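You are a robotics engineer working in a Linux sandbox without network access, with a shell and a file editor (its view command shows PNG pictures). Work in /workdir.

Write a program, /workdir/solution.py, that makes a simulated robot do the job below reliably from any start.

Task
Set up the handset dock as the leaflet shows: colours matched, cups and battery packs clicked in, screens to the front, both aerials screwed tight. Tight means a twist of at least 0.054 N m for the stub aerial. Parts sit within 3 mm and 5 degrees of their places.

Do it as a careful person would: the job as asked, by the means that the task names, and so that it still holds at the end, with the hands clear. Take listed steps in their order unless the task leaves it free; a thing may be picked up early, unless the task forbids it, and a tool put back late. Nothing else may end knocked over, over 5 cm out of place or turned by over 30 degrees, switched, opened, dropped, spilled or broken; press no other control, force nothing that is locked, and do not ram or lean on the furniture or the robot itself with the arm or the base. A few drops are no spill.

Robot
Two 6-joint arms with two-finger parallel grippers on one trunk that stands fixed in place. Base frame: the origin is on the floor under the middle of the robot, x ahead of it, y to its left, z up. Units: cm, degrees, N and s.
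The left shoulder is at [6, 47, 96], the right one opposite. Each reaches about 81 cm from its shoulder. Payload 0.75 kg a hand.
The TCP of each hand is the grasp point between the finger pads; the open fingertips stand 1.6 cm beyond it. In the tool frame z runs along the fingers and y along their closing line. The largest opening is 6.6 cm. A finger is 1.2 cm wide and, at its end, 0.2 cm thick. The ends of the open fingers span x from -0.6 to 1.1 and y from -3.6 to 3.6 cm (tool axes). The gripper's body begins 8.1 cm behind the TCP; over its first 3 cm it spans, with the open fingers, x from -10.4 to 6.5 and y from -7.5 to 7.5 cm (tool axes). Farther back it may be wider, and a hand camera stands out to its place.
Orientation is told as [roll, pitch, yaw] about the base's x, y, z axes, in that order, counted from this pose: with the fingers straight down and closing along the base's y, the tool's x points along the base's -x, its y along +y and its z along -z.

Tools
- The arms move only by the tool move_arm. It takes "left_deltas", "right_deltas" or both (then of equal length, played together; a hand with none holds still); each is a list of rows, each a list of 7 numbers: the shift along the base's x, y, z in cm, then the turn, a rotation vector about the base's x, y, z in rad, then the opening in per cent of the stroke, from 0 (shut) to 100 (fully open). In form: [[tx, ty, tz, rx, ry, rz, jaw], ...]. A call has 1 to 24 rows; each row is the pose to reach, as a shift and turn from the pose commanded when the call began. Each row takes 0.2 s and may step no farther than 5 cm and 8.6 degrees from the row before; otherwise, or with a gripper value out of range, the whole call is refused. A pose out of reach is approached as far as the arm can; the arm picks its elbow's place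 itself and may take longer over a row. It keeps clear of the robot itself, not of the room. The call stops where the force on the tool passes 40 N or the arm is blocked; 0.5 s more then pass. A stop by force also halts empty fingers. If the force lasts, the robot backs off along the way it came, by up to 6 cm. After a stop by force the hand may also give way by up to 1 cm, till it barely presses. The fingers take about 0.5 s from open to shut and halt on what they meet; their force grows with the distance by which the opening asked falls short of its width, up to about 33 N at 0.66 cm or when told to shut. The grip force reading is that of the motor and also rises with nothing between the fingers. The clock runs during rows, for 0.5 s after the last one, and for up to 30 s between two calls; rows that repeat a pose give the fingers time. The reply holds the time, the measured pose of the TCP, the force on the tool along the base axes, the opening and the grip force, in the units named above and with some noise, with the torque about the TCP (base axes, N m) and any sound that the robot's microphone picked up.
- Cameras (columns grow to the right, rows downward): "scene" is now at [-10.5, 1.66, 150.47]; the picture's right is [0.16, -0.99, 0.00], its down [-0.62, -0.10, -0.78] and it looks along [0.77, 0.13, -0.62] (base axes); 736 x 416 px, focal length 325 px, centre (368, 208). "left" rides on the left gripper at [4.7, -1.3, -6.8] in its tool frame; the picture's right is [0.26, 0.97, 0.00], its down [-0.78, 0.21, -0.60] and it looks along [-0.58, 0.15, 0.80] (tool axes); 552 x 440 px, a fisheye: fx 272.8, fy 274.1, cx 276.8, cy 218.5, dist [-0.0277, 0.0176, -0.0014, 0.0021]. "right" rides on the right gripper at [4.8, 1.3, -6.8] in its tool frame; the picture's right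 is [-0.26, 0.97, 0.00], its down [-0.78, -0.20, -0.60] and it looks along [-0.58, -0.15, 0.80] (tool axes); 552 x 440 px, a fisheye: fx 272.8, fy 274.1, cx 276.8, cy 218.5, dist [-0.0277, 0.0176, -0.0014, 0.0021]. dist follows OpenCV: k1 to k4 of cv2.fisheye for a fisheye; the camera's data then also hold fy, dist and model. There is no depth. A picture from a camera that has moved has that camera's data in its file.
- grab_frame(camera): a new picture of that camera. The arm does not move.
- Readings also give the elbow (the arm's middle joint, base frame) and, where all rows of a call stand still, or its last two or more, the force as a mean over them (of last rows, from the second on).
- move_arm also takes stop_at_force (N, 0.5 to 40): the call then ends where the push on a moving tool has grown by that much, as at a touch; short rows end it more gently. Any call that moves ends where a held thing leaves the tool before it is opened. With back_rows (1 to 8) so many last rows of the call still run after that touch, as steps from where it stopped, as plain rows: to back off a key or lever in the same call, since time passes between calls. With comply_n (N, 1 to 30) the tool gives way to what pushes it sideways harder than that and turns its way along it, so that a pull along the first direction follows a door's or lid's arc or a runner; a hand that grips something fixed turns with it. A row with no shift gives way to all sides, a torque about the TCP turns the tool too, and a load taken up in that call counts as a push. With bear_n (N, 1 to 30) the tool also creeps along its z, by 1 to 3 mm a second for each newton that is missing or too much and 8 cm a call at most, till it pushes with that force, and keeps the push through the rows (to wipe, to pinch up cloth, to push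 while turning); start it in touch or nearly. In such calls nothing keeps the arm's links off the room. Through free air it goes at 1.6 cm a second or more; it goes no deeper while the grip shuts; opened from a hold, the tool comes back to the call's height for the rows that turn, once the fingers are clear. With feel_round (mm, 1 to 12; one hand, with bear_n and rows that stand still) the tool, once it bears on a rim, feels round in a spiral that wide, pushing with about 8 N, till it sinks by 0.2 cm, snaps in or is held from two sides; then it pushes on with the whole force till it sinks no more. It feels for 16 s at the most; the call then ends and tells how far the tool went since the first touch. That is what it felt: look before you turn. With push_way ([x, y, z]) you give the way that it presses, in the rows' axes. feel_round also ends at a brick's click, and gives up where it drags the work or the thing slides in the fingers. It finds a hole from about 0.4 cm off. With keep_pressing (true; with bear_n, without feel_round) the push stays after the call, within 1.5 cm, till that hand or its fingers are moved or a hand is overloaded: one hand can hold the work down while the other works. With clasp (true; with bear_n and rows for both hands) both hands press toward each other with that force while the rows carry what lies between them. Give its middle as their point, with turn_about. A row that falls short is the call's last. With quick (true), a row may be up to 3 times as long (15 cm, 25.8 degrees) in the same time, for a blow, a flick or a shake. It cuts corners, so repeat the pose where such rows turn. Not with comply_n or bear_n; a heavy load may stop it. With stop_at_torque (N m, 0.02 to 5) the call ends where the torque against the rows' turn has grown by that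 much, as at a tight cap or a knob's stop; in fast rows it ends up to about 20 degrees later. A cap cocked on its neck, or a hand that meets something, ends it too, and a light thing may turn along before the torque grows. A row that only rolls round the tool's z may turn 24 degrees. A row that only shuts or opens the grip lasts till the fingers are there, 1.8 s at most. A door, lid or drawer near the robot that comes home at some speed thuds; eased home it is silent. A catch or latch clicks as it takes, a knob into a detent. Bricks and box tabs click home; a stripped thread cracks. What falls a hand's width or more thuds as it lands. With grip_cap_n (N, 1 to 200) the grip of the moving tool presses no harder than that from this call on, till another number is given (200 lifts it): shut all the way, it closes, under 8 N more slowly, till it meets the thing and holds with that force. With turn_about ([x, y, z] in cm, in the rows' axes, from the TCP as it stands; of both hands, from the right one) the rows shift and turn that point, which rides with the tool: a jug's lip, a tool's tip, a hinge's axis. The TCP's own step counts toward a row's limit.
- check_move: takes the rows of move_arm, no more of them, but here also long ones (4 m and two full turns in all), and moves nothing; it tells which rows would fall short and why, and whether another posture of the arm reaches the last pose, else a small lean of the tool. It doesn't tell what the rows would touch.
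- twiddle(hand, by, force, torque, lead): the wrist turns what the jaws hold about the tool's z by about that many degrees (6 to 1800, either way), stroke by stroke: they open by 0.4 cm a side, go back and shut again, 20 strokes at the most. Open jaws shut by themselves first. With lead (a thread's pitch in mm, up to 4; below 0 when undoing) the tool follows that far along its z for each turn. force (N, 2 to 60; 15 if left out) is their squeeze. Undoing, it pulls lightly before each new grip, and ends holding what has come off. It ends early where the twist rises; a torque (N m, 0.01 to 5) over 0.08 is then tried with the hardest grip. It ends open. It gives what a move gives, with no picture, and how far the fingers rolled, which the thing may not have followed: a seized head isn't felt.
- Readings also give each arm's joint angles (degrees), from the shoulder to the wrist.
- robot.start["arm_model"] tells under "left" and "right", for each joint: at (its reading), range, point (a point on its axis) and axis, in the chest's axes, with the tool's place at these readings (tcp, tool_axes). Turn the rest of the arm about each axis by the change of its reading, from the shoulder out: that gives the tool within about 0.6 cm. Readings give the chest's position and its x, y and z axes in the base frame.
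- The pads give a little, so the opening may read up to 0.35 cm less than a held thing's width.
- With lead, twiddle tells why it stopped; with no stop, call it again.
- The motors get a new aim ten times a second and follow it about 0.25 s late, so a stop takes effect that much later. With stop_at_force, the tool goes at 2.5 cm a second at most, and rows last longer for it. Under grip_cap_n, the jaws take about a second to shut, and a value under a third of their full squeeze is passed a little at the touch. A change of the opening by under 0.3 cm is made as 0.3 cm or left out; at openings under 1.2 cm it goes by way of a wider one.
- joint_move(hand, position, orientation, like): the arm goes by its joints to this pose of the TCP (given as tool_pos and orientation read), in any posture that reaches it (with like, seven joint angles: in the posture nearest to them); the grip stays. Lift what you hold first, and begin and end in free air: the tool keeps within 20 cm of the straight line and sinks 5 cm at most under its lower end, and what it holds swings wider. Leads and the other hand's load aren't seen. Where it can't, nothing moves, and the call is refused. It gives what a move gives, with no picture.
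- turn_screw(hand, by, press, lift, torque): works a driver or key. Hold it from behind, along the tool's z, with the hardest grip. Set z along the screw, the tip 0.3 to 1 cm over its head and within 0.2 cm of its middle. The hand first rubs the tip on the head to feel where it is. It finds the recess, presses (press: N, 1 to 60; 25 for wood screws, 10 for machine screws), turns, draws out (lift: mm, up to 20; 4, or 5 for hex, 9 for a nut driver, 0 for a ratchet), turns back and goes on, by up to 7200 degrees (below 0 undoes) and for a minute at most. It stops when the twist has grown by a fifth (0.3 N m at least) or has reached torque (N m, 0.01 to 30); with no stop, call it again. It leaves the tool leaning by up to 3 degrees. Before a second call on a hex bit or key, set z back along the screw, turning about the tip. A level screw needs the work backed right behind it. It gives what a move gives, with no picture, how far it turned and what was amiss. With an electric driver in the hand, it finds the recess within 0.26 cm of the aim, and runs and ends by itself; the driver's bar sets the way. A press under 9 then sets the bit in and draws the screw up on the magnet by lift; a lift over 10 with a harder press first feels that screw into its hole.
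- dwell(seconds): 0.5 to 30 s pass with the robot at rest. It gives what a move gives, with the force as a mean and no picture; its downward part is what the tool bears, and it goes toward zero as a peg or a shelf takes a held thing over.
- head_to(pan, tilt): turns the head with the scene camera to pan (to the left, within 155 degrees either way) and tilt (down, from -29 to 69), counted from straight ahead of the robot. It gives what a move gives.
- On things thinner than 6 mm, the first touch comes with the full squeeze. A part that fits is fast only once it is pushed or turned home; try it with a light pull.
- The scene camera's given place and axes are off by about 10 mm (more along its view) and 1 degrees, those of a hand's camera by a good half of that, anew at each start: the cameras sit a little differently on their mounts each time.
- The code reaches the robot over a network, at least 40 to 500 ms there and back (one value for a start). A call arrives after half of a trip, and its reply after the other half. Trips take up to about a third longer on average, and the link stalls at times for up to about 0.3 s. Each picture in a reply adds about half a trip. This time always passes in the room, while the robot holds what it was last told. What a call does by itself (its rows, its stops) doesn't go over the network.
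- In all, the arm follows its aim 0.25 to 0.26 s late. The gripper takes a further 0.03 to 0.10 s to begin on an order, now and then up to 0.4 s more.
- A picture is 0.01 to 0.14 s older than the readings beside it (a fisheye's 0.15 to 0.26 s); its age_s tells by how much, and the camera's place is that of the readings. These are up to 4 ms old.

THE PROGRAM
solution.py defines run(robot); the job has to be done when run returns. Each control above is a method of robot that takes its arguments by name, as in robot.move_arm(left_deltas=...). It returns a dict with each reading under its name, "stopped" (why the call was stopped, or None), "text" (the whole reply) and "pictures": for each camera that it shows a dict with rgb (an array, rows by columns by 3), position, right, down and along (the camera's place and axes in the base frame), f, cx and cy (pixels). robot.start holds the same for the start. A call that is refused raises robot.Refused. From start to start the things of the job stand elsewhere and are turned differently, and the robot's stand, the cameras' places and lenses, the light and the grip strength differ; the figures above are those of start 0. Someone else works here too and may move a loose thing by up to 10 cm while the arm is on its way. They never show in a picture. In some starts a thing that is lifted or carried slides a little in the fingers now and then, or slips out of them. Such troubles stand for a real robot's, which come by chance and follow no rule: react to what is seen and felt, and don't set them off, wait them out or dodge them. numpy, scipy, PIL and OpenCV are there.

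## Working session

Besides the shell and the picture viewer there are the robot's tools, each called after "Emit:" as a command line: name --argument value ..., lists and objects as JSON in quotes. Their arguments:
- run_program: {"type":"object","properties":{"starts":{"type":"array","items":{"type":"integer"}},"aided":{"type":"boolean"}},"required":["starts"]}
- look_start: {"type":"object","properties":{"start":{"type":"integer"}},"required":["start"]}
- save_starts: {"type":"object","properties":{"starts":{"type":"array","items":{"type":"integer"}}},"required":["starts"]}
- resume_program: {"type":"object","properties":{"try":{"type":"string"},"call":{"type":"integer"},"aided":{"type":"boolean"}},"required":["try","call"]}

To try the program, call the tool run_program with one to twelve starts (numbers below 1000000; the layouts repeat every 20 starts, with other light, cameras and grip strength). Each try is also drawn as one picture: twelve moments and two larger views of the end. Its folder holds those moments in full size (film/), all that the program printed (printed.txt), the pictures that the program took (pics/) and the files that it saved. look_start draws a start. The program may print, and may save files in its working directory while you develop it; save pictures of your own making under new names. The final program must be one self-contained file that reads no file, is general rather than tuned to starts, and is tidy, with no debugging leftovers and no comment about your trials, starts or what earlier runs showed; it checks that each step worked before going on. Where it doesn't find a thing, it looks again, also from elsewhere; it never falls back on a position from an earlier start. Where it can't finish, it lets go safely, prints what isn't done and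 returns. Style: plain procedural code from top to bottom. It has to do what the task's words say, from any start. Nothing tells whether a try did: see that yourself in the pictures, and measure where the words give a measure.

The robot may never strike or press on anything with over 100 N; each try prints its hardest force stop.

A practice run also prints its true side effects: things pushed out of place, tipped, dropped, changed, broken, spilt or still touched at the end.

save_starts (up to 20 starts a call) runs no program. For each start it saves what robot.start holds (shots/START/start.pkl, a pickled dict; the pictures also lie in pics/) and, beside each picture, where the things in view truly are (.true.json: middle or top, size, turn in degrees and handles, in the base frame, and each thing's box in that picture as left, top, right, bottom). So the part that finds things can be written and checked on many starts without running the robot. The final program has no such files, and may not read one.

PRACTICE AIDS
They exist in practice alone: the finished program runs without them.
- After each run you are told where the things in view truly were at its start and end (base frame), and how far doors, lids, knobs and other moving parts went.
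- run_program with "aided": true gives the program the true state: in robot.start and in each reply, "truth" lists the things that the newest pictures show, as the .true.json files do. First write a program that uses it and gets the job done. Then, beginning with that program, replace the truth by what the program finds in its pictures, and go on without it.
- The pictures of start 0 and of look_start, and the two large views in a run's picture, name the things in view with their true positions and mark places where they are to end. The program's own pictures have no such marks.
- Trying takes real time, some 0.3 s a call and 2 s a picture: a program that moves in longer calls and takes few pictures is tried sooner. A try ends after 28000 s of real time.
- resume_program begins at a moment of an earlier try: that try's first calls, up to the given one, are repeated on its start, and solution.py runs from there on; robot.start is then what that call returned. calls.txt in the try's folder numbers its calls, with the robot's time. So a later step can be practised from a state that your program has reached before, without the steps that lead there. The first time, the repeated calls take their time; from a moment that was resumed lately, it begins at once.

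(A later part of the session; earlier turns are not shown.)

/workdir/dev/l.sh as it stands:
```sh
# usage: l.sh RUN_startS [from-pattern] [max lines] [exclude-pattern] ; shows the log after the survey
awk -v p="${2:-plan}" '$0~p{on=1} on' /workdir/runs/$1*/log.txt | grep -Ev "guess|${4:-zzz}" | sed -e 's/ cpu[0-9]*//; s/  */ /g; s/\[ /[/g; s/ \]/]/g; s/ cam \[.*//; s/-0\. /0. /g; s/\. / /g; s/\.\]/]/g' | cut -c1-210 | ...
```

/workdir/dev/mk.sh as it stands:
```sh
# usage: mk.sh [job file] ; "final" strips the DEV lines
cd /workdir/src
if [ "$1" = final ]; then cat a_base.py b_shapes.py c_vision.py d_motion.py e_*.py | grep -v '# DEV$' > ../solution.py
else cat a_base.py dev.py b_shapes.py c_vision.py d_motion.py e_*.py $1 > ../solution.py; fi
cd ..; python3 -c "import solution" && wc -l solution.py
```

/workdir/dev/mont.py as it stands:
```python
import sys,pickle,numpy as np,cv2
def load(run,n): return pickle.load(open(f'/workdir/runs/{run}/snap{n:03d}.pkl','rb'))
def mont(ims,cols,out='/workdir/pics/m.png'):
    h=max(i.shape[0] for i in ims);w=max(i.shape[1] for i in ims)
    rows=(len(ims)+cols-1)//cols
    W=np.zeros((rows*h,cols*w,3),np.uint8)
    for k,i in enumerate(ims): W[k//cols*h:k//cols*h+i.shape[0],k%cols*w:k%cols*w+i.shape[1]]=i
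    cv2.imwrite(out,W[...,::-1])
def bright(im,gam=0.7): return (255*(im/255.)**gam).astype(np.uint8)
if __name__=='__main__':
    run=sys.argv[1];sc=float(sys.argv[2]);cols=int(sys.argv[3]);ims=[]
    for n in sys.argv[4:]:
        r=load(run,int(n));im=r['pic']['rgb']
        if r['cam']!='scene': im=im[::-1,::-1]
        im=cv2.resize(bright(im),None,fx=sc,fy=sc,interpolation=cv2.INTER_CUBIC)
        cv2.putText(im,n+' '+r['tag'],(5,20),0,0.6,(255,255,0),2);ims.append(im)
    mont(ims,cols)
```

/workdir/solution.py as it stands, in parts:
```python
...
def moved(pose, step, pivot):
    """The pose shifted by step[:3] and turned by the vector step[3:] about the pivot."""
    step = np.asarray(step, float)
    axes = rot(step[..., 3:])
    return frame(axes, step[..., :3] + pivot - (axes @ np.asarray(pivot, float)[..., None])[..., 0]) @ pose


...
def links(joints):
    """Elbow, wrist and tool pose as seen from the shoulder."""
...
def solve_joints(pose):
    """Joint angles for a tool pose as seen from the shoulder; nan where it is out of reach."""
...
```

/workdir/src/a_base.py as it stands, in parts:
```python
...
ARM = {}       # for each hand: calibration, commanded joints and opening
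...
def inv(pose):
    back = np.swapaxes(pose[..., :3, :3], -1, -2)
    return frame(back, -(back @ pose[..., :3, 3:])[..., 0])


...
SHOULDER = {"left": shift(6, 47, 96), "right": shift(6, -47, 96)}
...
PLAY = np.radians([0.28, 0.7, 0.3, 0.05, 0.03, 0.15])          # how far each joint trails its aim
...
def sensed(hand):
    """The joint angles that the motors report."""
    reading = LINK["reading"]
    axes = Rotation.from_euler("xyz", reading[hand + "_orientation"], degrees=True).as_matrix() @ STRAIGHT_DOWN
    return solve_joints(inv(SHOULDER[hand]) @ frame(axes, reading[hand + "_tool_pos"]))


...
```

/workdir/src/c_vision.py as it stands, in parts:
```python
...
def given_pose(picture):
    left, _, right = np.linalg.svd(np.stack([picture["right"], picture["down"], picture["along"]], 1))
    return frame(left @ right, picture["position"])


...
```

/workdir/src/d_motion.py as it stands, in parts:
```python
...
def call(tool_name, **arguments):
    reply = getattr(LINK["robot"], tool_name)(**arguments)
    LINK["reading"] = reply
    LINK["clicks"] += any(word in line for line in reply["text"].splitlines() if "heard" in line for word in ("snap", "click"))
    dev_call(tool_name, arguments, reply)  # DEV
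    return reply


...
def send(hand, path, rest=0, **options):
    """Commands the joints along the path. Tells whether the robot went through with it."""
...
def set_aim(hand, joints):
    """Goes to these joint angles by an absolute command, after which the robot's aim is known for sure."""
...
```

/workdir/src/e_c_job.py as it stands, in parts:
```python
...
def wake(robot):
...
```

Emit:
run_program --starts '[0]' --aided true

```text
start 0: the program ran to its end; ended at 773 s after 464 calls; force stops 0; side effects: none; picture: runs/018_start0/film.png
truly, at the start (base frame, cm): blue handset middle [59.0, 31.5, 76.9], turned -88.0 degrees; blue stylus middle [46.2, -34.9, 81.0], turned -90.0 degrees; green handset middle [59.0, 40.0, 76.9], turned -92.0 degrees; green stylus middle [46.2, -23.9, 81.0], turned -90.0 degrees; yellow handset middle [59.0, 23.0, 76.9], turned -89.0 degrees; yellow stylus middle [46.2, -29.4, 81.0], turned -90.0 degrees; blue cup middle [63.0, -34.0, 77.7], turned -86.0 degrees; battery pack middle [44.5, 26.0, 76.5], turned -93.0 degrees; green cup middle [63.0, -23.5, 77.7], turned -93.0 degrees; battery pack middle [44.5, 18.0, 76.5], turned -88.0 degrees; yellow cup middle [54.5, -29.5, 77.7], turned -88.0 degrees; battery pack middle [44.5, 10.0, 76.5], turned -86.0 degrees; stub aerial middle [53.5, -21.5, 80.2], turned -90.0 degrees; stub aerial middle [53.5, -37.5, 80.2], turned -90.0 degrees; dock board middle [53.0, 1.0, 76.4], turned -90.0 degrees; charging dock middle [56.5, 1.0, 77.6], turned -90.0 degrees
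truly, at the end (base frame, cm): blue handset middle [59.1, 31.5, 76.9], turned -88.0 degrees; blue stylus middle [54.3, 6.9, 81.3], turned -123.0 degrees; green handset middle [59.1, 40.0, 76.9], turned -92.0 degrees; green stylus middle [54.4, -3.1, 81.3], turned -33.0 degrees; yellow handset middle [59.1, 23.0, 76.9], turned -89.0 degrees; yellow stylus middle [54.5, -13.1, 81.3], turned -11.0 degrees; blue cup middle [63.0, -34.0, 77.7], turned -86.0 degrees; battery pack middle [44.6, 26.0, 76.5], turned -93.0 degrees; green cup middle [63.1, -23.5, 77.7], turned -93.0 degrees; battery pack middle [44.6, 18.0, 76.5], turned -88.0 degrees; yellow cup middle [54.5, -29.5, 77.7], turned -88.0 degrees; battery pack middle [44.6, 10.0, 76.5], turned -86.0 degrees; stub aerial middle [62.2, -14.1, 83.4], turned -62.0 degrees; stub aerial middle [61.9, 15.5, 83.4], turned -138.0 degrees; teal t-shirt middle [47.1, -58.6, 78.7], its own corners (two of the hem, then the upper outer ends) [[47.0, -66.6, 75.2], [46.0, -59.2, 75.1], [56.4, -53.7, 75.1], [38.8, -64.0, 75.1]], the middle of its top edge [48.4, -50.3, 75.5], 19% lying open
truly, parts that move: left drawer of the table slides from 0 (shut) to 310 (open) mm: 0 at the start, 0 to 0 on the way, 0 at the end; right drawer of the table slides from 0 (shut) to 310 (open) mm: 0 at the start, 0 to 0 on the way, 0 at the end
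```

```bash
cd /workdir; sh dev/l.sh 018_start0 "plan" 125 " fit |back"
```

```text
[66 131s] plan aerial 1 right total 4.04 pick 0.01 place 0.01 to [-12.5 -6 4.6] [0 0 1] grasp [0.01 0 5.98] dir [-0.12 0.23 -0.97] [0.26 0 -0.97] [52 44 68 -12 58 57]
[68 154s] TRUTH aerial 1 [-3 -38.5 4.6] mine-true [-0.01 0.06 0.01] yaw 0.0 tilt 0
[72 157s] TRUTH aerial 1 [-3 -38.5 4.6] mine-true [-0.03 -0.07 0.01] yaw 0.0 tilt 0
[79 170s] TRUTH aerial 1 [-12.5 -5.9 10.4] mine-true [0 0.08 0.08] yaw 241.0 tilt 0
[83 174s] down [-0.1 -0.13 0.07] [-0.3 0.2 0.2] F [-6 -7 4] M [-0.13, 0.17, -0.09] gap 1.04
[84 175s] down [0.06 0.05 0.07] [0.1 -0.2 0.2] F [-3 -4 6] M [0.07, 0.01, 0.03] gap 1.04
[88 180s] plan aerial 1 left total 1.96 pick 0.05 place 1.64 to [4.43 14.8 7.8] [0 0 1] grasp [0.01 0 7.58] dir [0.13 -0.48 -0.87] [0.5 0.05 -0.87] [-36 45 60 24 51 -54]
[91 190s] TRUTH aerial 1 [-12.5 -6 4.6] mine-true [0.05 -0.08 -0] yaw 238.0 tilt 0
[95 194s] TRUTH aerial 1 [-12.5 -6 4.6] mine-true [-0.03 -0.07 -0.01] yaw 238.0 tilt 0
[105 207s] TRUTH aerial 1 [4.4 14.7 12.9] mine-true [0.02 0.16 -0.02] yaw -40.0 tilt 0
[105 207s] TRUTH dock [0 0 2] mine-true [0.08 0.11 -0.01] yaw 0.0 tilt 0
[108 209s] TRUTH aerial 1 [4.5 14.8 9.5] mine-true [-0.01 0.05 -0.02] yaw -41.0 tilt 0
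[108 209s] TRUTH dock [0 0 2] mine-true [0 0.08 -0.02] yaw 0.0 tilt 0
[114 214s] hover [-0.01 0.02 1.04] [-0.1 0.2 0.2] F [-5 5 -1] gap 0.94
[115 215s] lower 0.67 0 [0.23 -0.08 0.81] [-0.1 -0.3 0] F [1 -1 2] gap 0.94
[116 216s] lower 0.32 0 [0.31 -0.12 0.78] [-0.2 -0.6 -0.1] F [3 -2 6] gap 0.95
[117 217s] lower 0.32 2 [0.48 -0.12 0.76] [-0.1 -0.9 -0.5] F [4 -3 9] gap 0.94
[118 218s] lower 0.32 4 [0.48 -0.13 0.75] [-0.1 -0.9 -0.5] F [1 0 10] gap 0.94
[118 218s] ATTEMPT aerial 1 left False
[119 218s] TRUTH aerial 1 [4.7 14.6 8.6] mine-true [0.04 0.03 -0.03] yaw -42.0 tilt 1
[119 218s] TRUTH dock [0 0 2] mine-true [-0.01 0.05 -0.02] yaw 0.0 tilt 0
[119 218s] ON [0.29 -0.08 0.79] [-0.1 0.6 -0.4] F [1 0 10] gap 0.94
[119 218s] arc 25 115
[120 222s] stroke 0 [0 0.03 0 0.01 0 -0] [-12.7, 5.2, 1.8] [0.01, -0.26, 0.07] 0.94 33.1
[123 224s] TRUTH dock [0 0 2] mine-true [0 0.02 -0.02] yaw 0.0 tilt 0
[123 224s] TRUTH aerial 1 [4.4 14.8 8.2] mine-true [0.04 -0.08 0] yaw 229.0 tilt 0
[123 224s] free [0.14 -0.05 0.4] [0.6 0.4 -90] F [-3 1 0] gap 2.44
[126 234s] stroke 1 [0.08 0.09 -0.21 0 0 0] [-12.5, 4.5, 3.5] [0.04, -0.07, 0.09] 1.0 12.5
[129 236s] TRUTH dock [0.1 0 2] mine-true [-0.08 0.02 -0.02] yaw 0.0 tilt 0
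[129 236s] TRUTH aerial 1 [4.5 14.8 8.2] mine-true [0.01 -0.1 -0.02] yaw 111.0 tilt 0
[129 236s] free [0.13 -0.04 0.39] [0.7 0.6 -90] F [-7 3 0] gap 2.4
[132 246s] stroke 2 [0.07 0.22 -0.22 0 0 0.01] [-14.4, 6.2, 4.0] [0.05, -0.09, 0.08] 0.98 16.5
[135 248s] TRUTH dock [0.1 0 2] mine-true [-0.06 0.02 -0.02] yaw 0.0 tilt 0
[135 248s] TRUTH aerial 1 [4.6 14.7 8.1] mine-true [-0.03 -0.02 0.05] yaw -3.0 tilt 0
[135 248s] free [0.12 -0.04 0.36] [0.7 0.9 -90] F [-8 3 -1] gap 2.38
[138 259s] stroke 3 [0.16 0.14 -0.18 0 0 0] [-3.0, 0.5, 4.1] [0.12, 0.18, 0.02] 0.98 15.6
[141 261s] TRUTH dock [0.2 -0.1 2] mine-true [-0.09 0.11 -0.02] yaw -1.0 tilt 0
[141 261s] TRUTH aerial 1 [4.7 14.7 8.1] mine-true [-0.01 -0.04 0.02] yaw 244.0 tilt 0
[141 261s] free [0.12 -0.05 0.33] [0.6 0.7 -90] F [-8 3 -0] gap 2.39
[144 272s] stroke 4 [0.11 0.13 -0.23 0 0 0] [-13.8, 5.0, 2.8] [0.05, -0.06, 0.1] 1.0 15.2
[149 284s] stroke 5 [0.17 0.12 -0.23 0 0 0] [-12.5, 4.9, 2.7] [0.06, -0.03, 0.07] 0.98 15.3
[156 298s] stroke 6 [0.09 0.4 -0.03 0 0 0.02] [-11.2, 3.6, 1.3] [0.05, -0.11, 0.1] 1.02 5.6
[159 300s] TRUTH dock [0.2 -0.1 2] mine-true [-0.08 0.12 -0.02] yaw -1.0 tilt 0
[159 300s] TRUTH aerial 1 [4.9 14.7 8] mine-true [-0.11 -0.06 0.04] yaw 265.0 tilt 0
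[159 300s] free [0.12 -0.05 0.25] [0.7 0.9 -90] F [7 -3 -2] gap 2.42
[164 312s] stroke 7 [0.15 0.13 -0.2 0 0 0.01] [-14.1, 5.6, 2.1] [0.04, -0.11, 0.05] 0.98 14.0
[170 325s] stroke 8 [0.25 0.08 -0.06 -0.01 -0.01 0.01] [-10.4, 2.7, 1.6] [0.06, -0.17, 0.15] 0.98 16.3
[175 337s] stroke 9 [0.24 0.27 -0.13 0 0 0] [-11.5, 4.2, 1.5] [0.01, -0.03, 0.1] 1.01 8.1
[178 340s] TRUTH dock [0.4 -0.1 2] mine-true [-0.15 0.1 -0.02] yaw -1.0 tilt 0
[178 340s] TRUTH aerial 1 [5.1 14.6 7.9] mine-true [-0.05 -0.04 0.05] yaw -75.0 tilt 0
[178 340s] free [0.13 -0.05 0.15] [0.7 0.8 -90] F [12 -4 1] gap 2.4
[181 350s] stroke 10 [0.04 0.12 -0.13 0 0 0] [-13.1, 3.6, 3.4] [0.05, -0.02, 0.07] 0.98 15.2
[186 362s] stroke 11 [0.13 0.06 -0.16 0 0 0.01] [-12.4, 4.2, 1.5] [-0.04, -0.11, 0.1] 1.03 5.6
[191 374s] stroke 12 [0.17 0.1 -0.13 0 0 0] [-12.7, 3.8, 2.2] [0.08, -0.16, 0.08] 0.97 15.1
[194 376s] TRUTH dock [0.5 -0.2 2] mine-true [-0.18 0.16 -0.02] yaw -2.0 tilt 0
[194 376s] TRUTH aerial 1 [5.3 14.5 7.8] mine-true [-0.07 -0.01 0.05] yaw -50.0 tilt 0
[194 376s] free [0.13 -0.05 0.06] [0.7 0.9 -90] F [5 -2 -0] gap 2.38
[201 388s] plan blue stylus right total 1.83 pick 0.09 place 1.31 to [-3.09 6.08 5.92] [0 0 1] grasp [-0.01 0 8.99] dir [0.36 0.59 -0.72] [0.62 0.33 -0.71] [54 58 44 -28 39 -139]
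[204 398s] TRUTH blue stylus [-10.2 -35.8 5.4] mine-true [0.15 0.23 0.05] yaw -1.0 tilt 5
[208 401s] TRUTH blue stylus [-10.2 -35.8 5.4] mine-true [0.17 0.13 0.05] yaw -1.0 tilt 5
[216 420s] TRUTH blue stylus [-2.9 6.1 9.8] mine-true [-0.28 -0.11 -0.08] yaw -29.0 tilt 1
[216 420s] TRUTH dock [0.5 -0.2 2] mine-true [-0.11 0.05 -0.02] yaw -2.0 tilt 0
[216 420s] ATTEMPT blue stylus right [0 0 0]
[218 421s] TRUTH blue stylus [-2.5 6.1 9.1] mine-true [-0.48 -0.05 -0.14] yaw -29.0 tilt 1
[218 421s] TRUTH dock [0.5 -0.2 2] mine-true [0.04 -0.08 -0.02] yaw -2.0 tilt 0
[226 428s] hover [0.02 0.03 2.65] [0.2 0.2 -0.5] F [-4 -6 -2] gap 0.96
[227 429s] lower 1.90 0 [-0.09 0.34 1.95] [0.3 0 0.4] F [0 2 2] gap 0.96
[228 430s] lower 1.55 0 [0.08 0.17 1.91] [0.2 0 0.2] F [-4 -5 2] gap 0.96
[229 431s] lower 1.55 2 [0.21 0.27 1.89] [0.5 -0.3 0.5] F [2 2 7] gap 0.96
[230 432s] lower 1.10 0 [0.24 0.32 1.88] [0.6 -0.5 0.5] F [-3 -5 6] gap 0.96
[231 432s] lower 1.10 2 [0.33 0.41 1.88] [0.7 -0.9 0.5] F [3 3 9] gap 0.96
[232 433s] lower 1.10 4 [0.34 0.42 1.88] [0.8 -0.8 0.5] F [2 2 11] gap 0.96
[234 436s] ATTEMPT blue stylus right [0.3 0 0]
[236 437s] TRUTH blue stylus [-2.2 5.8 9.1] mine-true [-0.41 0.18 -0.11] yaw -29.0 tilt 2
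[236 437s] TRUTH dock [0.5 -0.2 2] mine-true [0.01 0.04 -0.01] yaw -2.0 tilt 0
[242 442s] hover [0.25 0.03 2.23] [0.1 0.1 -0.1] F [1 2 -1] gap 0.96
[243 443s] lower 1.90 0 [0.29 0.14 2.2] [0.3 0 0.3] F [0 1 1] gap 0.96
[244 444s] lower 1.55 0 [0.32 0.07 1.75] [0.2 -0.2 0.4] F [3 4 2] gap 0.96
[245 445s] lower 1.10 0 [0.46 0.19 1.74] [0.5 -0.3 0.2] F [-9 -12 2] gap 0.96
[246 446s] lower 1.10 2 [0.58 0.37 1.74] [0.8 -0.7 0.2] F [7 9 7] gap 0.96
[247 447s] lower 1.10 4 [0.57 0.35 1.74] [0.8 -0.7 0.4] F [2 2 7] gap 0.96
[249 449s] ATTEMPT blue stylus right [0.15 0.26 0]
[251 450s] TRUTH blue stylus [-2.6 6.3 9.5] mine-true [-0.32 0.05 -0.27] yaw -28.0 tilt 4
[251 450s] TRUTH dock [0.5 -0.2 2] mine-true [-0.11 0.06 -0.02] yaw -2.0 tilt 0
[256 455s] hover [0.18 0.31 2.17] [0.1 -0.2 0] F [3 3 -1] gap 0.96
[257 455s] lower 1.90 0 [0.12 0.27 2.1] [0.1 0.1 -0] F [1 1 2] gap 0.96
[258 456s] lower 1.55 0 [0.09 0.28 2.01] [0.1 0.1 0.1] F [1 2 4] gap 0.96
[259 457s] lower 1.55 2 [-0.12 0.16 1.4] [-0.1 0.6 -0] F [-3 -3 3] gap 0.96
[260 458s] lower 1.10 0 [0.09 0.21 1.38] [0 0.2 -0.1] F [-8 -12 2] gap 0.96
[261 459s] lower 0.55 0 [0.26 0.24 1.03] [0.2 -0.2 -0.2] F [0 1 3] gap 0.96
[262 460s] lower 0.55 2 [0.04 0.07 0.31] [-0.1 0.3 -0.2] F [2 3 2] gap 0.96
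[263 460s] lower 0.00 0 [0.03 0.07 0.06] [-0.2 0.5 -0.3] F [-3 -6 1] gap 0.96
[264 461s] floor [0.03 0.05 -0.47] [-0.3 0.3 -0.1] F [-3 -6 6] gap 0.96
[265 462s] deeper [0.02 0.03 -0.47] [-0.3 0.4 -0.1] F [-2 -3 8] gap 0.96
[266 463s] deeper [0.02 0.04 -0.48] [-0.2 0.5 -0.1] F [-2 -3 6] gap 0.96
[267 464s] deeper [0.02 0.04 -0.48] [-0.2 0.5 -0.2] F [-3 -3 7] gap 0.96
[268 464s] TRUTH blue stylus [-2.7 6.1 5.7] mine-true [-0.31 0.05 -0.26] yaw -28.0 tilt 4
[268 464s] TRUTH dock [0.5 -0.2 2] mine-true [-0.09 0.1 -0.02] yaw -2.0 tilt 0
[268 464s] END [0.02 -0.01 -0.4] [-0.2 0.5 -0.2] F [-3 -3 7] gap 0.96
[273 469s] TRUTH blue stylus [-2.7 6.1 5.7] mine-true [-0.24 -0.04 -0.11] yaw -29.0 tilt 3
[273 469s] LEFT [-0.06 -0.07 -0.36] [-0.4 0.6 -0.3] F [0 0 -4] gap 3.36
[273 469s] plan green stylus right total 0.61 pick 0.07 place 0.31 to [-3.33 -3.97 5.92] [0 0 1] grasp [-0.02 0 6.79] dir [0.5 -0.7 -0.52] [0.87 -0.03 -0.5] [57 53 69 -74 49 -73]
[275 475s] TRUTH green stylus [-10.1 -24.7 5.4] mine-true [0.1 0.21 0.03] yaw -1.0 tilt 7
[280 479s] TRUTH green stylus [-10.1 -24.7 5.4] mine-true [-0.11 0.15 0.06] yaw -1.0 tilt 7
[286 489s] TRUTH green stylus [-3.3 -4 11.2] mine-true [-0.18 0.02 0.04] yaw 50.0 tilt 0
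[286 489s] TRUTH dock [0.5 -0.2 2] mine-true [-0.11 0.04 -0.02] yaw -2.0 tilt 0
[286 489s] ATTEMPT green stylus right [0 0 0]
[289 491s] TRUTH green stylus [-3.1 -4 8.8] mine-true [-0.19 0.02 0.17] yaw 49.0 tilt 0
[289 491s] TRUTH dock [0.5 -0.2 2] mine-true [-0.06 0.07 -0.02] yaw -2.0 tilt 0
[291 493s] hover [0.09 0 2.22] [0 -0.2 -0.1] F [2 2 -3] gap 0.67
[292 494s] lower 1.90 0 [0.06 0.09 2.11] [0.2 -0.2 -0] F [-1 -3 2] gap 0.67
[293 494s] lower 1.55 0 [-0.05 0.1 1.82] [0.2 0.1 -0] F [-2 -3 3] gap 0.67
[294 495s] lower 1.10 0 [-0.07 0.05 1.4] [-0.1 0.2 -0] F [-8 -10 4] gap 0.67
[295 496s] lower 0.55 0 [0.06 0.06 0.91] [0.1 0 0] F [-1 -1 2] gap 0.67
[296 497s] lower 0.55 2 [-0.03 -0.07 0.33] [-0.2 0.2 -0.2] F [2 0 1] gap 0.67
[297 498s] lower 0.00 0 [-0.01 0.05 0.26] [0 0.1 0.1] F [-2 -2 4] gap 0.67
[298 499s] floor [-0.05 0 -0.13] [-0.1 0.3 0.1] F [-2 -3 7] gap 0.67
[299 500s] deeper [-0.04 0 -0.13] [-0.1 0.3 0.1] F [-5 -8 6] gap 0.67
[300 500s] deeper [-0.04 0 -0.12] [-0.1 0.3 0.1] F [-6 -8 6] gap 0.67
[301 501s] deeper [-0.04 0 -0.12] [-0.1 0.3 0.1] F [-6 -9 6] gap 0.67
[302 501s] TRUTH green stylus [-3.1 -4 5.7] mine-true [-0.18 0.06 0.14] yaw 52.0 tilt 2
[302 501s] TRUTH dock [0.5 -0.2 2] mine-true [-0.1 0.05 -0.02] yaw -2.0 tilt 0
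[302 501s] END [0.02 0.06 -0.05] [0.3 0.4 0.1] F [-6 -9 6] gap 0.67
[307 507s] TRUTH green stylus [-3 -4 5.7] mine-true [-0.13 0.11 0.32] yaw 52.0 tilt 4
[307 507s] TRUTH green stylus [-3 -4 5.7] mine-true [0.48 0.36 0.13] yaw 52.0 tilt 4
```

```bash
cd /workdir && sh dev/l.sh 018_start0 "plan yellow" 75 " fit |TRUTH dock" | cut -c1-150; grep back runs/018_start0/log.txt | head -5 | cut -c1-120; python3 dev/off.py 018_start0 1.3 2 0 216 251 289 108
```

```text
[307 507s] plan yellow stylus right total 0.33 pick 0.0 place 0.15 to [-3.65 -14.02 5.93] [0 0 1] grasp [-0.01 0 6.78] dir [0.21 0.01 -0.98] [0.01 0.2
[310 516s] TRUTH yellow stylus [-10 -30.2 5.4] mine-true [0.21 0.13 0.03] yaw -1.0 tilt 8
[315 520s] TRUTH yellow stylus [-10 -30.2 5.4] mine-true [-0.06 0.11 0.05] yaw -1.0 tilt 8
[322 532s] TRUTH yellow stylus [-3.6 -14 11.2] mine-true [-0.03 0.02 0.01] yaw 80.0 tilt 2
[322 532s] TRUTH dock [0.5 -0.2 2] mine-true [-0.06 0 -0.02] yaw -2.0 tilt 0
[322 532s] ATTEMPT yellow stylus right [0 0 0]
[325 534s] TRUTH yellow stylus [-3.6 -14 8.6] mine-true [-0.1 0.03 0.01] yaw 79.0 tilt 1
[325 534s] TRUTH dock [0.5 -0.2 2] mine-true [-0.07 0.06 -0.02] yaw -2.0 tilt 0
[325 534s] TRUTH dock [0.5 -0.2 2] mine-true [-0.24 0.12 -0] yaw -2.0 tilt 0
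[325 534s] TRUTH dock [0.5 -0.2 2] mine-true [-0.14 0.23 0.01] yaw -2.0 tilt 0
[325 534s] TRUTH dock [0.5 -0.2 2] mine-true [0.07 0.17 -0.02] yaw -2.0 tilt 0
[325 534s] TRUTH dock [0.5 -0.2 2] mine-true [-0.36 0.28 -0.01] yaw -2.0 tilt 0
[333 542s] hover [0.38 0.15 2.64] [0.3 -0.6 -0.1] F [7 4 1] gap 0.67
[334 543s] lower 1.90 0 [0.03 -0.15 1.81] [-0.1 -0.2 -0.3] F [2 1 2] gap 0.67
[335 544s] lower 1.55 0 [-0.11 -0.17 1.62] [-0.2 0.1 -0.3] F [-8 -5 1] gap 0.67
[336 544s] lower 1.10 0 [0 -0.05 1.36] [0 0 -0.4] F [-9 -6 2] gap 0.67
[337 545s] lower 0.55 0 [-0.02 -0.04 0.73] [0 -0.2 -0.3] F [2 1 2] gap 0.67
[338 546s] lower 0.00 0 [0.02 0.04 0.26] [0.1 -0.1 0.2] F [-4 -2 2] gap 0.67
[339 547s] floor [-0.01 -0.05 -0.17] [0 0 0.1] F [8 4 10] gap 0.67
[340 548s] deeper [0.03 -0.02 -0.18] [0.5 -0.2 -0.1] F [3 2 11] gap 0.67
[341 549s] deeper [0.07 0.02 -0.18] [0.8 -0.3 -0.4] F [5 2 10] gap 0.67
[342 550s] deeper [0.07 0.04 -0.18] [0.9 -0.3 -0.4] F [5 3 10] gap 0.67
[343 550s] TRUTH yellow stylus [-3.6 -14 5.7] mine-true [0.04 0.13 0.05] yaw 79.0 tilt 1
[343 550s] TRUTH dock [0.5 -0.2 2] mine-true [0.05 0.16 -0.02] yaw -2.0 tilt 0
[343 550s] TRUTH dock [0.5 -0.2 2] mine-true [-0.3 0.13 0.01] yaw -2.0 tilt 0
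[343 550s] TRUTH dock [0.5 -0.2 2] mine-true [-0.28 0.22 -0.01] yaw -2.0 tilt 0
[343 550s] TRUTH dock [0.5 -0.2 2] mine-true [0.16 0.14 0.01] yaw -2.0 tilt 0
[343 550s] TRUTH dock [0.5 -0.2 2] mine-true [0.21 0.22 0.01] yaw -2.0 tilt 0
[343 550s] END [0.05 0.04 -0.26] [0.8 -0.2 -0.4] F [5 3 10] gap 0.67
[348 555s] TRUTH yellow stylus [-3.4 -13.8 5.7] mine-true [0.01 -0.07 0.06] yaw 78.0 tilt 3
[348 555s] LEFT [0.09 0.06 -0.25] [0.9 -0.2 -0.5] F [-1 1 -3] gap 3.17
[348 555s] plan aerial 2 right total 1.78 pick 0.05 place 1.62 to [4.51 -15.03 7.81] [0 0 1] grasp [0.01 0 7.58] dir [0.49 -0.08 -0.87] [0.23 0.44 -0.
[351 562s] TRUTH aerial 2 [-3 -22.5 4.6] mine-true [0.13 0.01 0] yaw 0.0 tilt 0
[355 565s] TRUTH aerial 2 [-3 -22.5 4.6] mine-true [0.06 0.04 0] yaw 0.0 tilt 0
[361 575s] TRUTH aerial 2 [4.6 -15.1 12.4] mine-true [-0.08 0.13 -0.02] yaw 71.0 tilt 1
[361 575s] TRUTH dock [0.5 -0.2 2] mine-true [0.03 0.12 0.01] yaw -2.0 tilt 0
[361 575s] TRUTH dock [0.5 -0.2 2] mine-true [0.24 0.2 0.05] yaw -2.0 tilt 0
[361 575s] TRUTH dock [0.5 -0.2 2] mine-true [-0.2 0.06 0.01] yaw -2.0 tilt 0
[361 575s] TRUTH dock [0.5 -0.2 2] mine-true [-0.13 -0.09 0.06] yaw -2.0 tilt 0
[361 575s] TRUTH dock [0.5 -0.2 2] mine-true [0.14 0.42 0.05] yaw -2.0 tilt 0
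[364 578s] TRUTH aerial 2 [4.6 -15.1 9.3] mine-true [-0.11 0.04 0.09] yaw 70.0 tilt 0
[364 578s] TRUTH dock [0.5 -0.2 2] mine-true [-0.2 0.06 0.01] yaw -2.0 tilt 0
[364 578s] TRUTH dock [0.5 -0.2 2] mine-true [-0.25 0.12 0.01] yaw -2.0 tilt 0
[364 578s] TRUTH dock [0.5 -0.2 2] mine-true [-0.02 -0.03 0.01] yaw -2.0 tilt 0
[364 578s] TRUTH dock [0.5 -0.2 2] mine-true [-0.26 -0.05 0.01] yaw -2.0 tilt 0
[364 578s] TRUTH dock [0.5 -0.2 2] mine-true [-0.23 0.17 -0.03] yaw -2.0 tilt 0
[368 582s] hover [-0.06 0.03 0.94] [-0.1 0.3 -0.1] F [2 1 -5] gap 0.96
[369 582s] lower 0.67 0 [0.18 0.11 0.93] [0.3 -0.3 -0.1] F [12 5 2] gap 0.96
[370 583s] lower 0.32 0 [0.26 0.23 0.91] [0.7 -0.6 -0.1] F [1 0 5] gap 0.96
[371 584s] lower 0.32 2 [0.35 0.29 0.89] [0.8 -0.7 -0.3] F [6 2 6] gap 0.96
[372 585s] lower 0.32 4 [0.36 0.29 0.88] [0.8 -0.8 -0.1] F [0 1 9] gap 0.96
[372 585s] ATTEMPT aerial 2 right False
[373 585s] TRUTH aerial 2 [4.9 -14.9 8.6] mine-true [-0.18 -0.09 0.12] yaw 70.0 tilt 1
[373 585s] TRUTH dock [0.5 -0.2 2] mine-true [-0.27 -0.07 0.01] yaw -2.0 tilt 0
[373 585s] TRUTH dock [0.5 -0.2 2] mine-true [-0.34 -0.06 0.01] yaw -2.0 tilt 0
[373 585s] TRUTH dock [0.5 -0.2 2] mine-true [-0.2 -0.12 -0.03] yaw -2.0 tilt 0
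[373 585s] TRUTH dock [0.5 -0.2 2] mine-true [-0.33 -0.12 0.03] yaw -2.0 tilt 0
[373 585s] TRUTH dock [0.5 -0.2 2] mine-true [-0.08 -0.23 0.02] yaw -2.0 tilt 0
[373 585s] ON [0.14 0.08 0.88] [-1.1 0.7 -0.3] F [0 1 9] gap 0.96
[373 585s] arc 20 100
[374 589s] stroke 0 [-0.24 -0.01 0 0 0.01 0] [-13.0, -10.4, 0.0] [0.21, 0.01, 0.09] 0.96 33.1
[377 591s] TRUTH dock [0.5 -0.2 2] mine-true [-0.15 -0.12 -0.03] yaw -2.0 tilt 0
[377 591s] TRUTH aerial 2 [4.4 -15.1 8.2] mine-true [-0.02 -0.12 0.03] yaw -10.0 tilt 0
[377 591s] free [-0.12 0.28 0.5] [-0.1 -0.1 -79.9] F [5 4 -2] gap 2.35
[380 597s] back [0.23 -0.11 0.45 0.01 -0.02 -0.01] True
[382 602s] stroke 1 [0.07 -0.01 0 0 -0.01 -0] [-9.6, -7.5, 3.8] [0.11, -0.03, 0.08] 0.98 15.4
[385 605s] TRUTH dock [0.7 -0.2 2] mine-true [-0.24 -0.12 -0.03] yaw -1.0 tilt 0
[385 605s] TRUTH aerial 2 [4.8 -15.1 8.2] mine-true [-0.18 -0.08 -0.02] yaw 247.0 tilt 0
[385 605s] free [-0.09 0.26 0.44] [0 -0.5 -79.9] F [-5 -4 -1] gap 2.38
[387 610s] back [0.06 -0.23 -0.01 0 0 -0.01] True
[389 616s] stroke 2 [0.13 -0.12 -0.01 0 -0.01 -0] [-8.9, -8.8, 3.5] [0.07, -0.03, 0.08] 1.04 6.3
[392 618s] TRUTH dock [0.7 -0.2 2] mine-true [-0.2 -0.11 -0.03] yaw -1.0 tilt 0
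[392 618s] TRUTH aerial 2 [4.9 -15.1 8.1] mine-true [-0.17 -0.06 0.05] yaw 148.0 tilt 0
[392 618s] free [-0.09 0.24 0.41] [0 -0.8 -79.9] F [6 5 0] gap 2.42
[393 622s] back [-0.04 -0.04 -0.04 0 0.01 -0.01] True
[124 228s cpu26] back [-0.03 -0.04 -0.24 -0.   -0.   -0.01] True
[130 240s cpu26] back [-0.07 -0.03 -0.15 -0.   -0.   -0.01] True
[136 253s cpu26] back [ 0.07 -0.08 -0.12 -0.    0.   -0.01] True
[142 266s cpu26] back [ 0.01 -0.12 -0.17 -0.01 -0.   -0.01] True
[147 278s cpu26] back [ 0.07 -0.05 -0.16  0.   -0.   -0.01] True
```

View /workdir/pics/m.png

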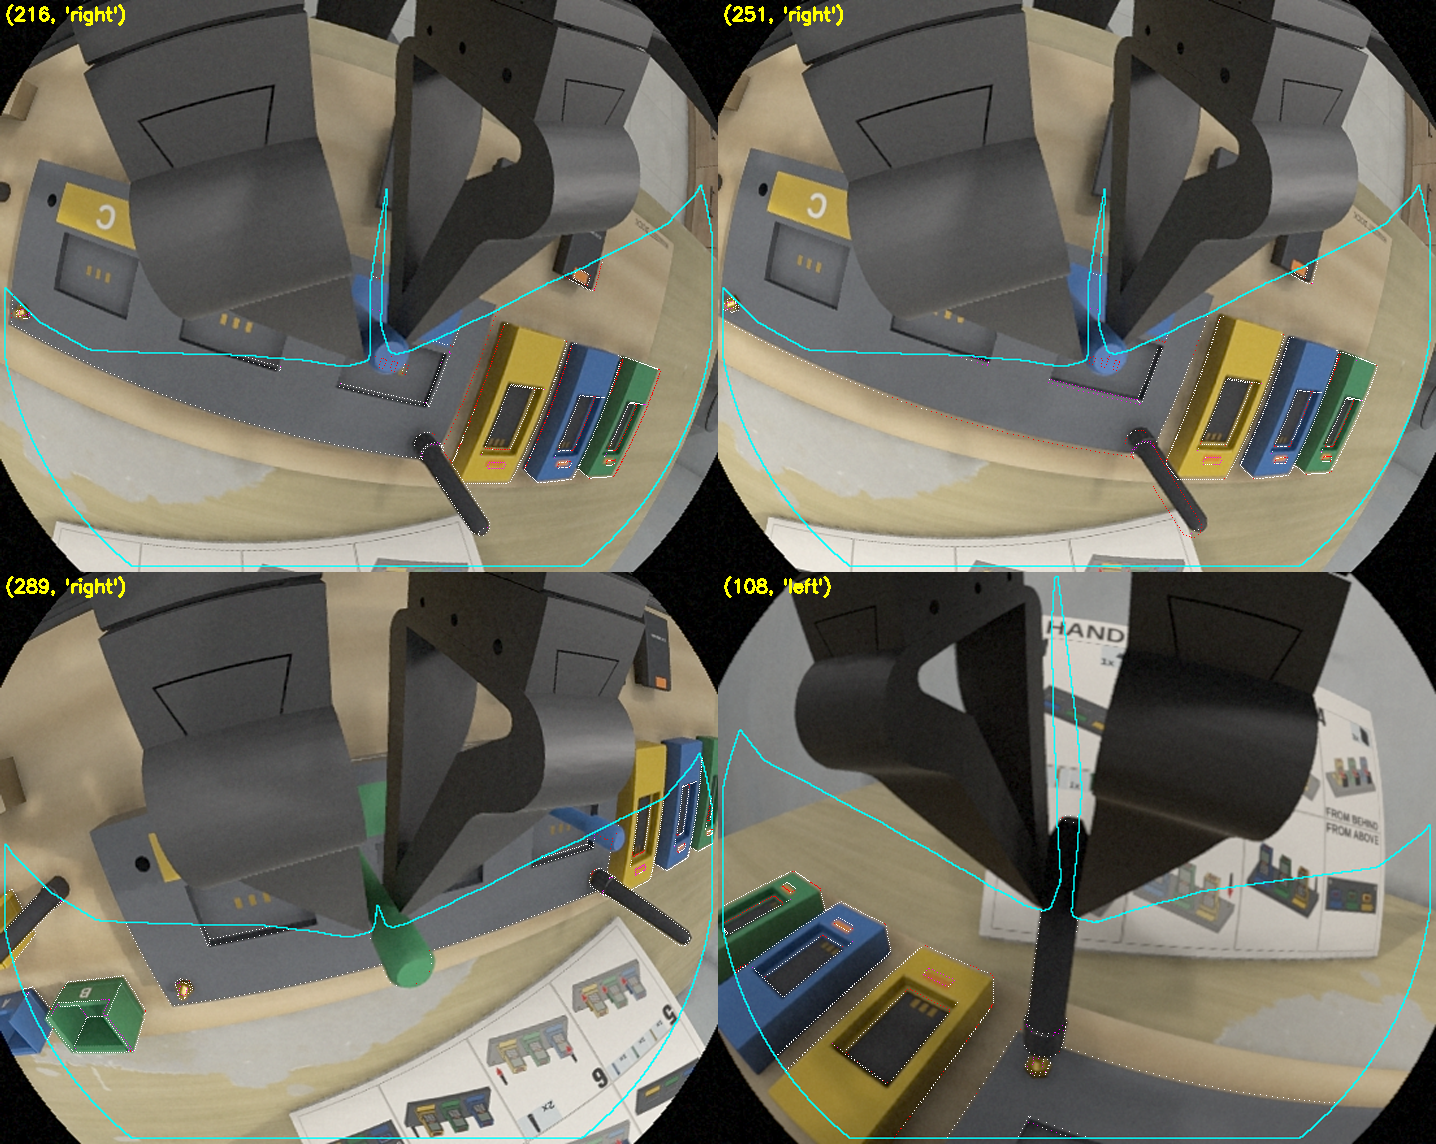

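```bash
cd /workdir && cat > dev/servo.py <<'EOF'
import sys, pickle, glob, numpy as np
sys.path.insert(0,'/workdir')
import solution as S
np.set_printoptions(suppress=True, linewidth=220, precision=2, formatter={'float':lambda v:f'{v:5.2f}'})
def load(p):
    f=open(p,'rb');out=[]
    while True:
        try: out.append(pickle.load(f))
        except EOFError: return out
def aims(run):
    calls=load(f'/workdir/runs/{run}/calls.pkl')
    for c in calls:
        c['aim']=None
        if c['rows']:
            r=np.array(c['rows'][-1]); p0=S.links(c['before'])[2]
            c['aim']=S.solve_joints(S.moved(p0,r[:6],p0[:3,3]))
    return calls
if __name__=='__main__':
  calls=aims(sys.argv[1])
  for rg in sys.argv[2:]:
    a,b=map(int,rg.split('-')); prev=None
    for c in calls:
        if a<=c['n']<=b and c['rows']:
            if prev is None: print('q',np.degrees(c['q']).round())
            else: print(c['n'],len(c['rows']),'daim',np.degrees(c['aim']-c['before']),'dq',np.degrees(c['q']-prev['q']),'lag',np.degrees(c['aim']-c['q']),'bias',np.degrees(c['bias'][:3]))
            prev=c
EOF
python3 dev/servo.py 018_start0 322-338 217-228 106-116
```

```text
q [31.00 44.00 57.00 15.00 70.00 -62.00]
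324 2 daim [ 0.61  0.49  1.76  0.29 -2.22 -0.69] dq [ 0.14  0.28  2.10  0.37 -2.72 -0.67] lag [ 0.24 -0.44 -0.46  0.19  0.23 -0.18] bias [-0.01 -1.09 -0.41]
326 1 daim [ 0.08  0.64 -0.70 -0.01 -0.01  0.15] dq [-0.00  0.47  0.10  0.06 -0.13 -0.07] lag [ 0.33 -0.27 -1.25  0.12  0.35  0.04] bias [-0.02 -1.11 -0.55]
327 1 daim [ 0.08  0.14 -0.64  0.05 -0.03 -0.07] dq [ 0.22  0.36 -0.61 -0.02  0.27 -0.01] lag [ 0.19 -0.49 -1.29  0.19  0.06 -0.02] bias [ 0.07 -0.97 -1.19]
328 1 daim [-0.62 -1.49  0.68 -0.02 -0.23  0.35] dq [-0.24  0.02 -0.25 -0.02  0.01  0.02] lag [-0.19 -2.00 -0.35  0.20 -0.19  0.31] bias [ 0.00 -1.06 -1.11]
329 1 daim [ 0.60 -0.27  0.69 -0.02 -0.26 -0.12] dq [ 0.01 -0.08  0.64  0.27 -0.60 -0.04] lag [ 0.40 -2.19 -0.31 -0.10  0.16  0.23] bias [ 0.04 -1.33 -0.42]
330 1 daim [ 0.10 -0.19 -0.67 -0.33  0.40  0.33] dq [ 0.31 -0.17 -0.03 -0.64  0.40  0.60] lag [ 0.19 -2.21 -0.95  0.22  0.16 -0.03] bias [ 0.14 -1.52 -0.50]
331 1 daim [-0.65  0.69 -0.19  0.40 -0.02 -0.49] dq [-0.17 -0.09  0.13  0.41 -0.18 -0.33] lag [-0.30 -1.43 -1.26  0.20  0.33 -0.19] bias [ 0.05 -1.52 -0.68]
332 1 daim [-0.07  0.71 -0.52 -0.02  0.19  0.15] dq [-0.11  0.07 -0.89  0.16  0.81 -0.25] lag [-0.25 -0.78 -0.89  0.02 -0.29  0.21] bias [-0.02 -1.52 -1.20]
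333 1 daim [ 0.25 -0.67  0.85 -0.22 -0.67  0.33] dq [-0.00  0.01  0.07 -0.28 -0.79  0.28] lag [ 0.00 -1.46 -0.11  0.09 -0.17  0.25] bias [ 0.00 -1.45 -0.95]
334 1 daim [-0.00  0.99  0.90  0.01 -0.44 -0.48] dq [ 0.01 -0.07  1.68 -0.05 -1.09 -0.08] lag [-0.01 -0.40 -0.89  0.15  0.48 -0.14] bias [ 0.00 -1.45 -0.37]
335 1 daim [ 0.01  0.22 -0.33  0.22 -0.42 -0.13] dq [-0.00  0.26 -0.13  0.11  0.25  0.02] lag [ 0.00 -0.44 -1.10  0.26 -0.18 -0.30] bias [ 0.00 -1.45 -0.37]
336 1 daim [-0.00  0.30  0.33  0.07 -0.67 -0.17] dq [-0.01  0.32 -0.05  0.16 -0.47 -0.04] lag [ 0.01 -0.46 -0.71  0.17 -0.38 -0.42] bias [ 0.00 -1.45 -0.37]
337 1 daim [ 0.33  0.38  0.98 -0.07 -0.73 -0.21] dq [ 0.09  0.15  0.97  0.00 -1.31 -0.38] lag [ 0.25 -0.23 -0.71  0.10  0.20 -0.25] bias [ 0.00 -1.45 -0.37]
338 1 daim [-0.24  0.39 -0.25  0.24 -0.72 -0.21] dq [-0.04  0.65 -0.28  0.26 -0.20 -0.63] lag [ 0.04 -0.49 -0.68  0.07 -0.32  0.17] bias [ 0.00 -1.45 -0.37]
q [53.00 56.00 42.00 -25.00 42.00 -142.00]
219 1 daim [-0.18  0.92  0.87 -0.93 -1.09  0.83] dq [-0.14  0.29  1.29 -1.29 -1.15  1.25] lag [-0.31 -0.50 -0.40 -0.15 -0.49 -0.00] bias [-0.09 -1.34 -0.27]
220 1 daim [ 0.59  0.14 -0.77  0.39 -0.00 -0.54] dq [ 0.01  0.16 -0.00  0.24 -0.57 -0.27] lag [ 0.26 -0.52 -1.17  0.01  0.08 -0.27] bias [-0.07 -1.20 -0.44]
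221 1 daim [ 0.07 -0.69 -0.46 -0.05  0.65  0.15] dq [ 0.15 -0.01 -0.06 -0.13  0.67  0.05] lag [ 0.18 -1.20 -1.57  0.09  0.06 -0.18] bias [ 0.00 -1.20 -0.90]
222 1 daim [-0.60 -0.01 -0.40  0.25 -0.00 -0.30] dq [-0.26 -0.02 -0.69  0.77  0.17 -0.69] lag [-0.15 -1.18 -1.27 -0.43 -0.11  0.22] bias [-0.04 -1.20 -1.30]
223 1 daim [ 0.62 -0.02  0.73 -0.56 -0.23  0.61] dq [ 0.22  0.02 -0.05 -0.79 -0.07  0.73] lag [ 0.25 -1.23 -0.50 -0.20 -0.28  0.09] bias [ 0.03 -1.20 -1.17]
224 1 daim [-0.58  0.02  0.41  0.31 -0.17 -0.40] dq [ 0.05  0.00  0.75 -0.14 -0.54  0.08] lag [-0.38 -1.21 -0.83  0.25  0.09 -0.39] bias [ 0.01 -1.20 -0.76]
225 1 daim [-0.12  0.00 -0.75  0.44  0.43 -0.36] dq [-0.19  0.07 -0.16  0.19  0.26 -0.23] lag [-0.31 -1.28 -1.43  0.50  0.26 -0.52] bias [-0.12 -1.20 -0.91]
226 1 daim [ 0.59 -0.72 -0.22  0.21  0.15  0.12] dq [ 0.06 -0.11 -0.88  0.52  0.87  0.00] lag [ 0.22 -1.88 -0.76  0.20 -0.46 -0.41] bias [-0.08 -1.20 -1.13]
227 1 daim [-0.28  1.66  1.18 -0.62 -1.22  0.43] dq [ 0.11  0.58  0.32 -0.05 -1.26 -0.19] lag [-0.17 -0.79  0.10 -0.37 -0.41  0.21] bias [-0.06 -1.19 -0.82]
228 1 daim [-0.26 -0.40  0.23 -0.25 -0.41  0.33] dq [-0.14  0.02  0.04 -0.15  0.01  0.03] lag [-0.29 -1.21  0.29 -0.47 -0.83  0.51] bias [-0.06 -1.19 -0.82]
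q [-36.00 43.00 56.00 21.00 56.00 -52.00]
107 3 daim [ 0.28  0.97  2.19  0.74 -2.35 -1.12] dq [ 0.32  0.87  2.26  0.71 -2.48 -0.85] lag [ 0.29 -0.44 -0.34 -0.01  0.06  0.03] bias [ 0.09 -1.23 -0.56]
109 1 daim [-0.67  0.37  0.62  0.24 -0.77 -0.38] dq [-0.02  0.39  0.60  0.05 -0.64 -0.19] lag [-0.36 -0.45 -0.32  0.18 -0.06 -0.16] bias [ 0.06 -1.14 -0.59]
110 1 daim [-0.18 -0.69 -0.28  0.21  0.03  0.12] dq [-0.37  0.01 -0.03  0.24  0.29 -0.03] lag [-0.16 -1.15 -0.57  0.14 -0.32 -0.01] bias [-0.12 -1.14 -0.60]
111 1 daim [ 0.65  0.01 -0.03 -0.01 -0.41 -0.03] dq [ 0.01 -0.08  0.18  0.32 -0.45 -0.28] lag [ 0.48 -1.06 -0.78 -0.18 -0.27  0.24] bias [-0.02 -1.14 -0.60]
112 1 daim [ 0.26 -0.08 -0.49 -0.43 -0.01 -0.03] dq [ 0.47 -0.05  0.02 -0.44 -0.45  0.08] lag [ 0.27 -1.09 -1.29 -0.17  0.17  0.13] bias [ 0.24 -1.14 -0.79]
113 1 daim [-0.66  0.76 -0.23  0.02  0.55  0.08] dq [-0.17  0.17 -0.25 -0.19  0.72  0.04] lag [-0.21 -0.51 -1.26  0.04 -0.01  0.16] bias [ 0.14 -1.14 -1.02]
114 1 daim [-0.07 -0.66  0.26  0.28 -0.22  0.04] dq [-0.02  0.07 -0.19  0.07  0.06 -0.01] lag [-0.26 -1.24 -0.80  0.25 -0.30  0.22] bias [ 0.07 -1.17 -1.00]
115 1 daim [-0.08  0.88  0.89  0.36 -0.83 -0.42] dq [-0.02  0.22  0.22  0.45 -0.90 -0.30] lag [-0.32 -0.58 -0.14  0.15 -0.22  0.11] bias [-0.00 -1.17 -0.80]
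116 1 daim [ 0.31  0.22  0.28  0.07 -0.46  0.10] dq [ 0.00 -0.00  0.14  0.12 -0.36 -0.01] lag [-0.01 -0.35 -0.00  0.11 -0.32  0.22] bias [-0.00 -1.17 -0.80]
```

```bash
cd /workdir && cat > dev/servo2.py <<'EOF'
from servo import *
import json
for run in sys.argv[1:]:
    calls=aims(run); by={c['n']:c for c in calls}
    states=load(f'/workdir/runs/{run}/states.pkl')
    fits=load(f'/workdir/runs/{run}/fits.pkl')
    pics=sorted(glob.glob(f'/workdir/runs/{run}/pics/*.json'),key=lambda p:int(p.split('/')[-1].split('_')[0]))
    pics=[p for p in pics if not p.split('/')[-1].startswith('000')]
    print(len(pics),len(states))
    D=[]
    for p,(n,s) in zip(pics,states):
        j=json.load(open(p)); h=p.split('_')[-1][:-5]
        if h=='scene' or n-1 not in by or by[n-1]['h']!=h: continue
        q=S.solve_joints(S.inv(S.SHOULDER[h])@S.given_pose(j)@S.inv(s['ARM'][h]['given_mount']))
        D.append(np.degrees(q-by[n-1]['q']))
    D=np.array(D); print('picture minus last reading: rms',np.sqrt((D**2).mean(0)),'max',np.abs(D).max(0)); print(D[-14:])
EOF
cd dev && python3 servo2.py 018_start0; cat ../runs/018_start0/calls.txt | sed -n 325,334p
```

```text
78 78
picture minus last reading: rms [ 0.03  0.08  0.16  0.10  0.12  0.09] max [ 0.10  0.24  0.44  0.29  0.28  0.23]
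[[-0.01  0.03 -0.08  0.04  0.06  0.03]
 [-0.02  0.01  0.03  0.02 -0.10  0.02]
 [ 0.02  0.02  0.07 -0.07 -0.12  0.13]
 [ 0.02  0.02  0.04  0.12 -0.13  0.01]
 [-0.03  0.07 -0.05  0.17 -0.00 -0.11]
 [-0.01 -0.07  0.16  0.10 -0.14 -0.01]
 [-0.01 -0.02  0.04  0.03 -0.03  0.02]
 [ 0.00 -0.01  0.03 -0.01 -0.04  0.09]
 [-0.03 -0.02  0.09  0.06 -0.17 -0.00]
 [ 0.00  0.17 -0.25  0.04  0.08  0.01]
 [-0.01  0.01  0.00  0.01 -0.02  0.02]
 [-0.04 -0.08  0.20  0.06 -0.20  0.01]
 [-0.03 -0.07  0.28 -0.05 -0.28  0.16]
 [ 0.02 -0.23  0.44  0.07 -0.20 -0.05]]
325 534.6 s grab_frame
326 535.8 s move_arm
327 536.6 s move_arm
328 537.6 s move_arm
329 538.5 s move_arm
330 539.3 s move_arm
331 540.1 s move_arm
332 541.0 s move_arm
333 541.8 s move_arm
334 542.6 s move_arm
```

```bash
cd /workdir && cat > src/x_step.py <<'EOF'


def run(robot):
    wake(robot)
    hand, rng, out = "right", np.random.default_rng(0), []
    for posture in ([25, 30, 57, 15, 70, -62], [40, 42, 42, -35, 42, -100]):
        set_aim(hand, np.radians(posture))
        home = np.radians(posture)
        call("dwell", seconds=2)
        for k in range(45):
            before, q0 = ARM[hand]["aim"], sensed(hand)
            aim = home + rng.uniform(-1, 1, 6) * (PLAY + np.radians([0.25, 0.3, 0.5, 0.5, 0.6, 0.5]))
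            ramp, rest = ((1, 0), (1, 3), (4, 0), (1, 6), (4, 3))[k % 5]
            send(hand, np.linspace(before, aim, ramp + 1)[1:], rest)
            qs = [sensed(hand)]
            for seconds in (0.5, 0.5, 2):
                call("dwell", seconds=seconds)
                qs.append(sensed(hand))
            out.append(dict(before=before, aim=aim, q0=q0, qs=np.array(qs), ramp=ramp, rest=rest))
    _pk.dump(out, open("steps.pkl", "wb"))
EOF
sh dev/mk.sh x_step.py
```

```text
1759 solution.py
```

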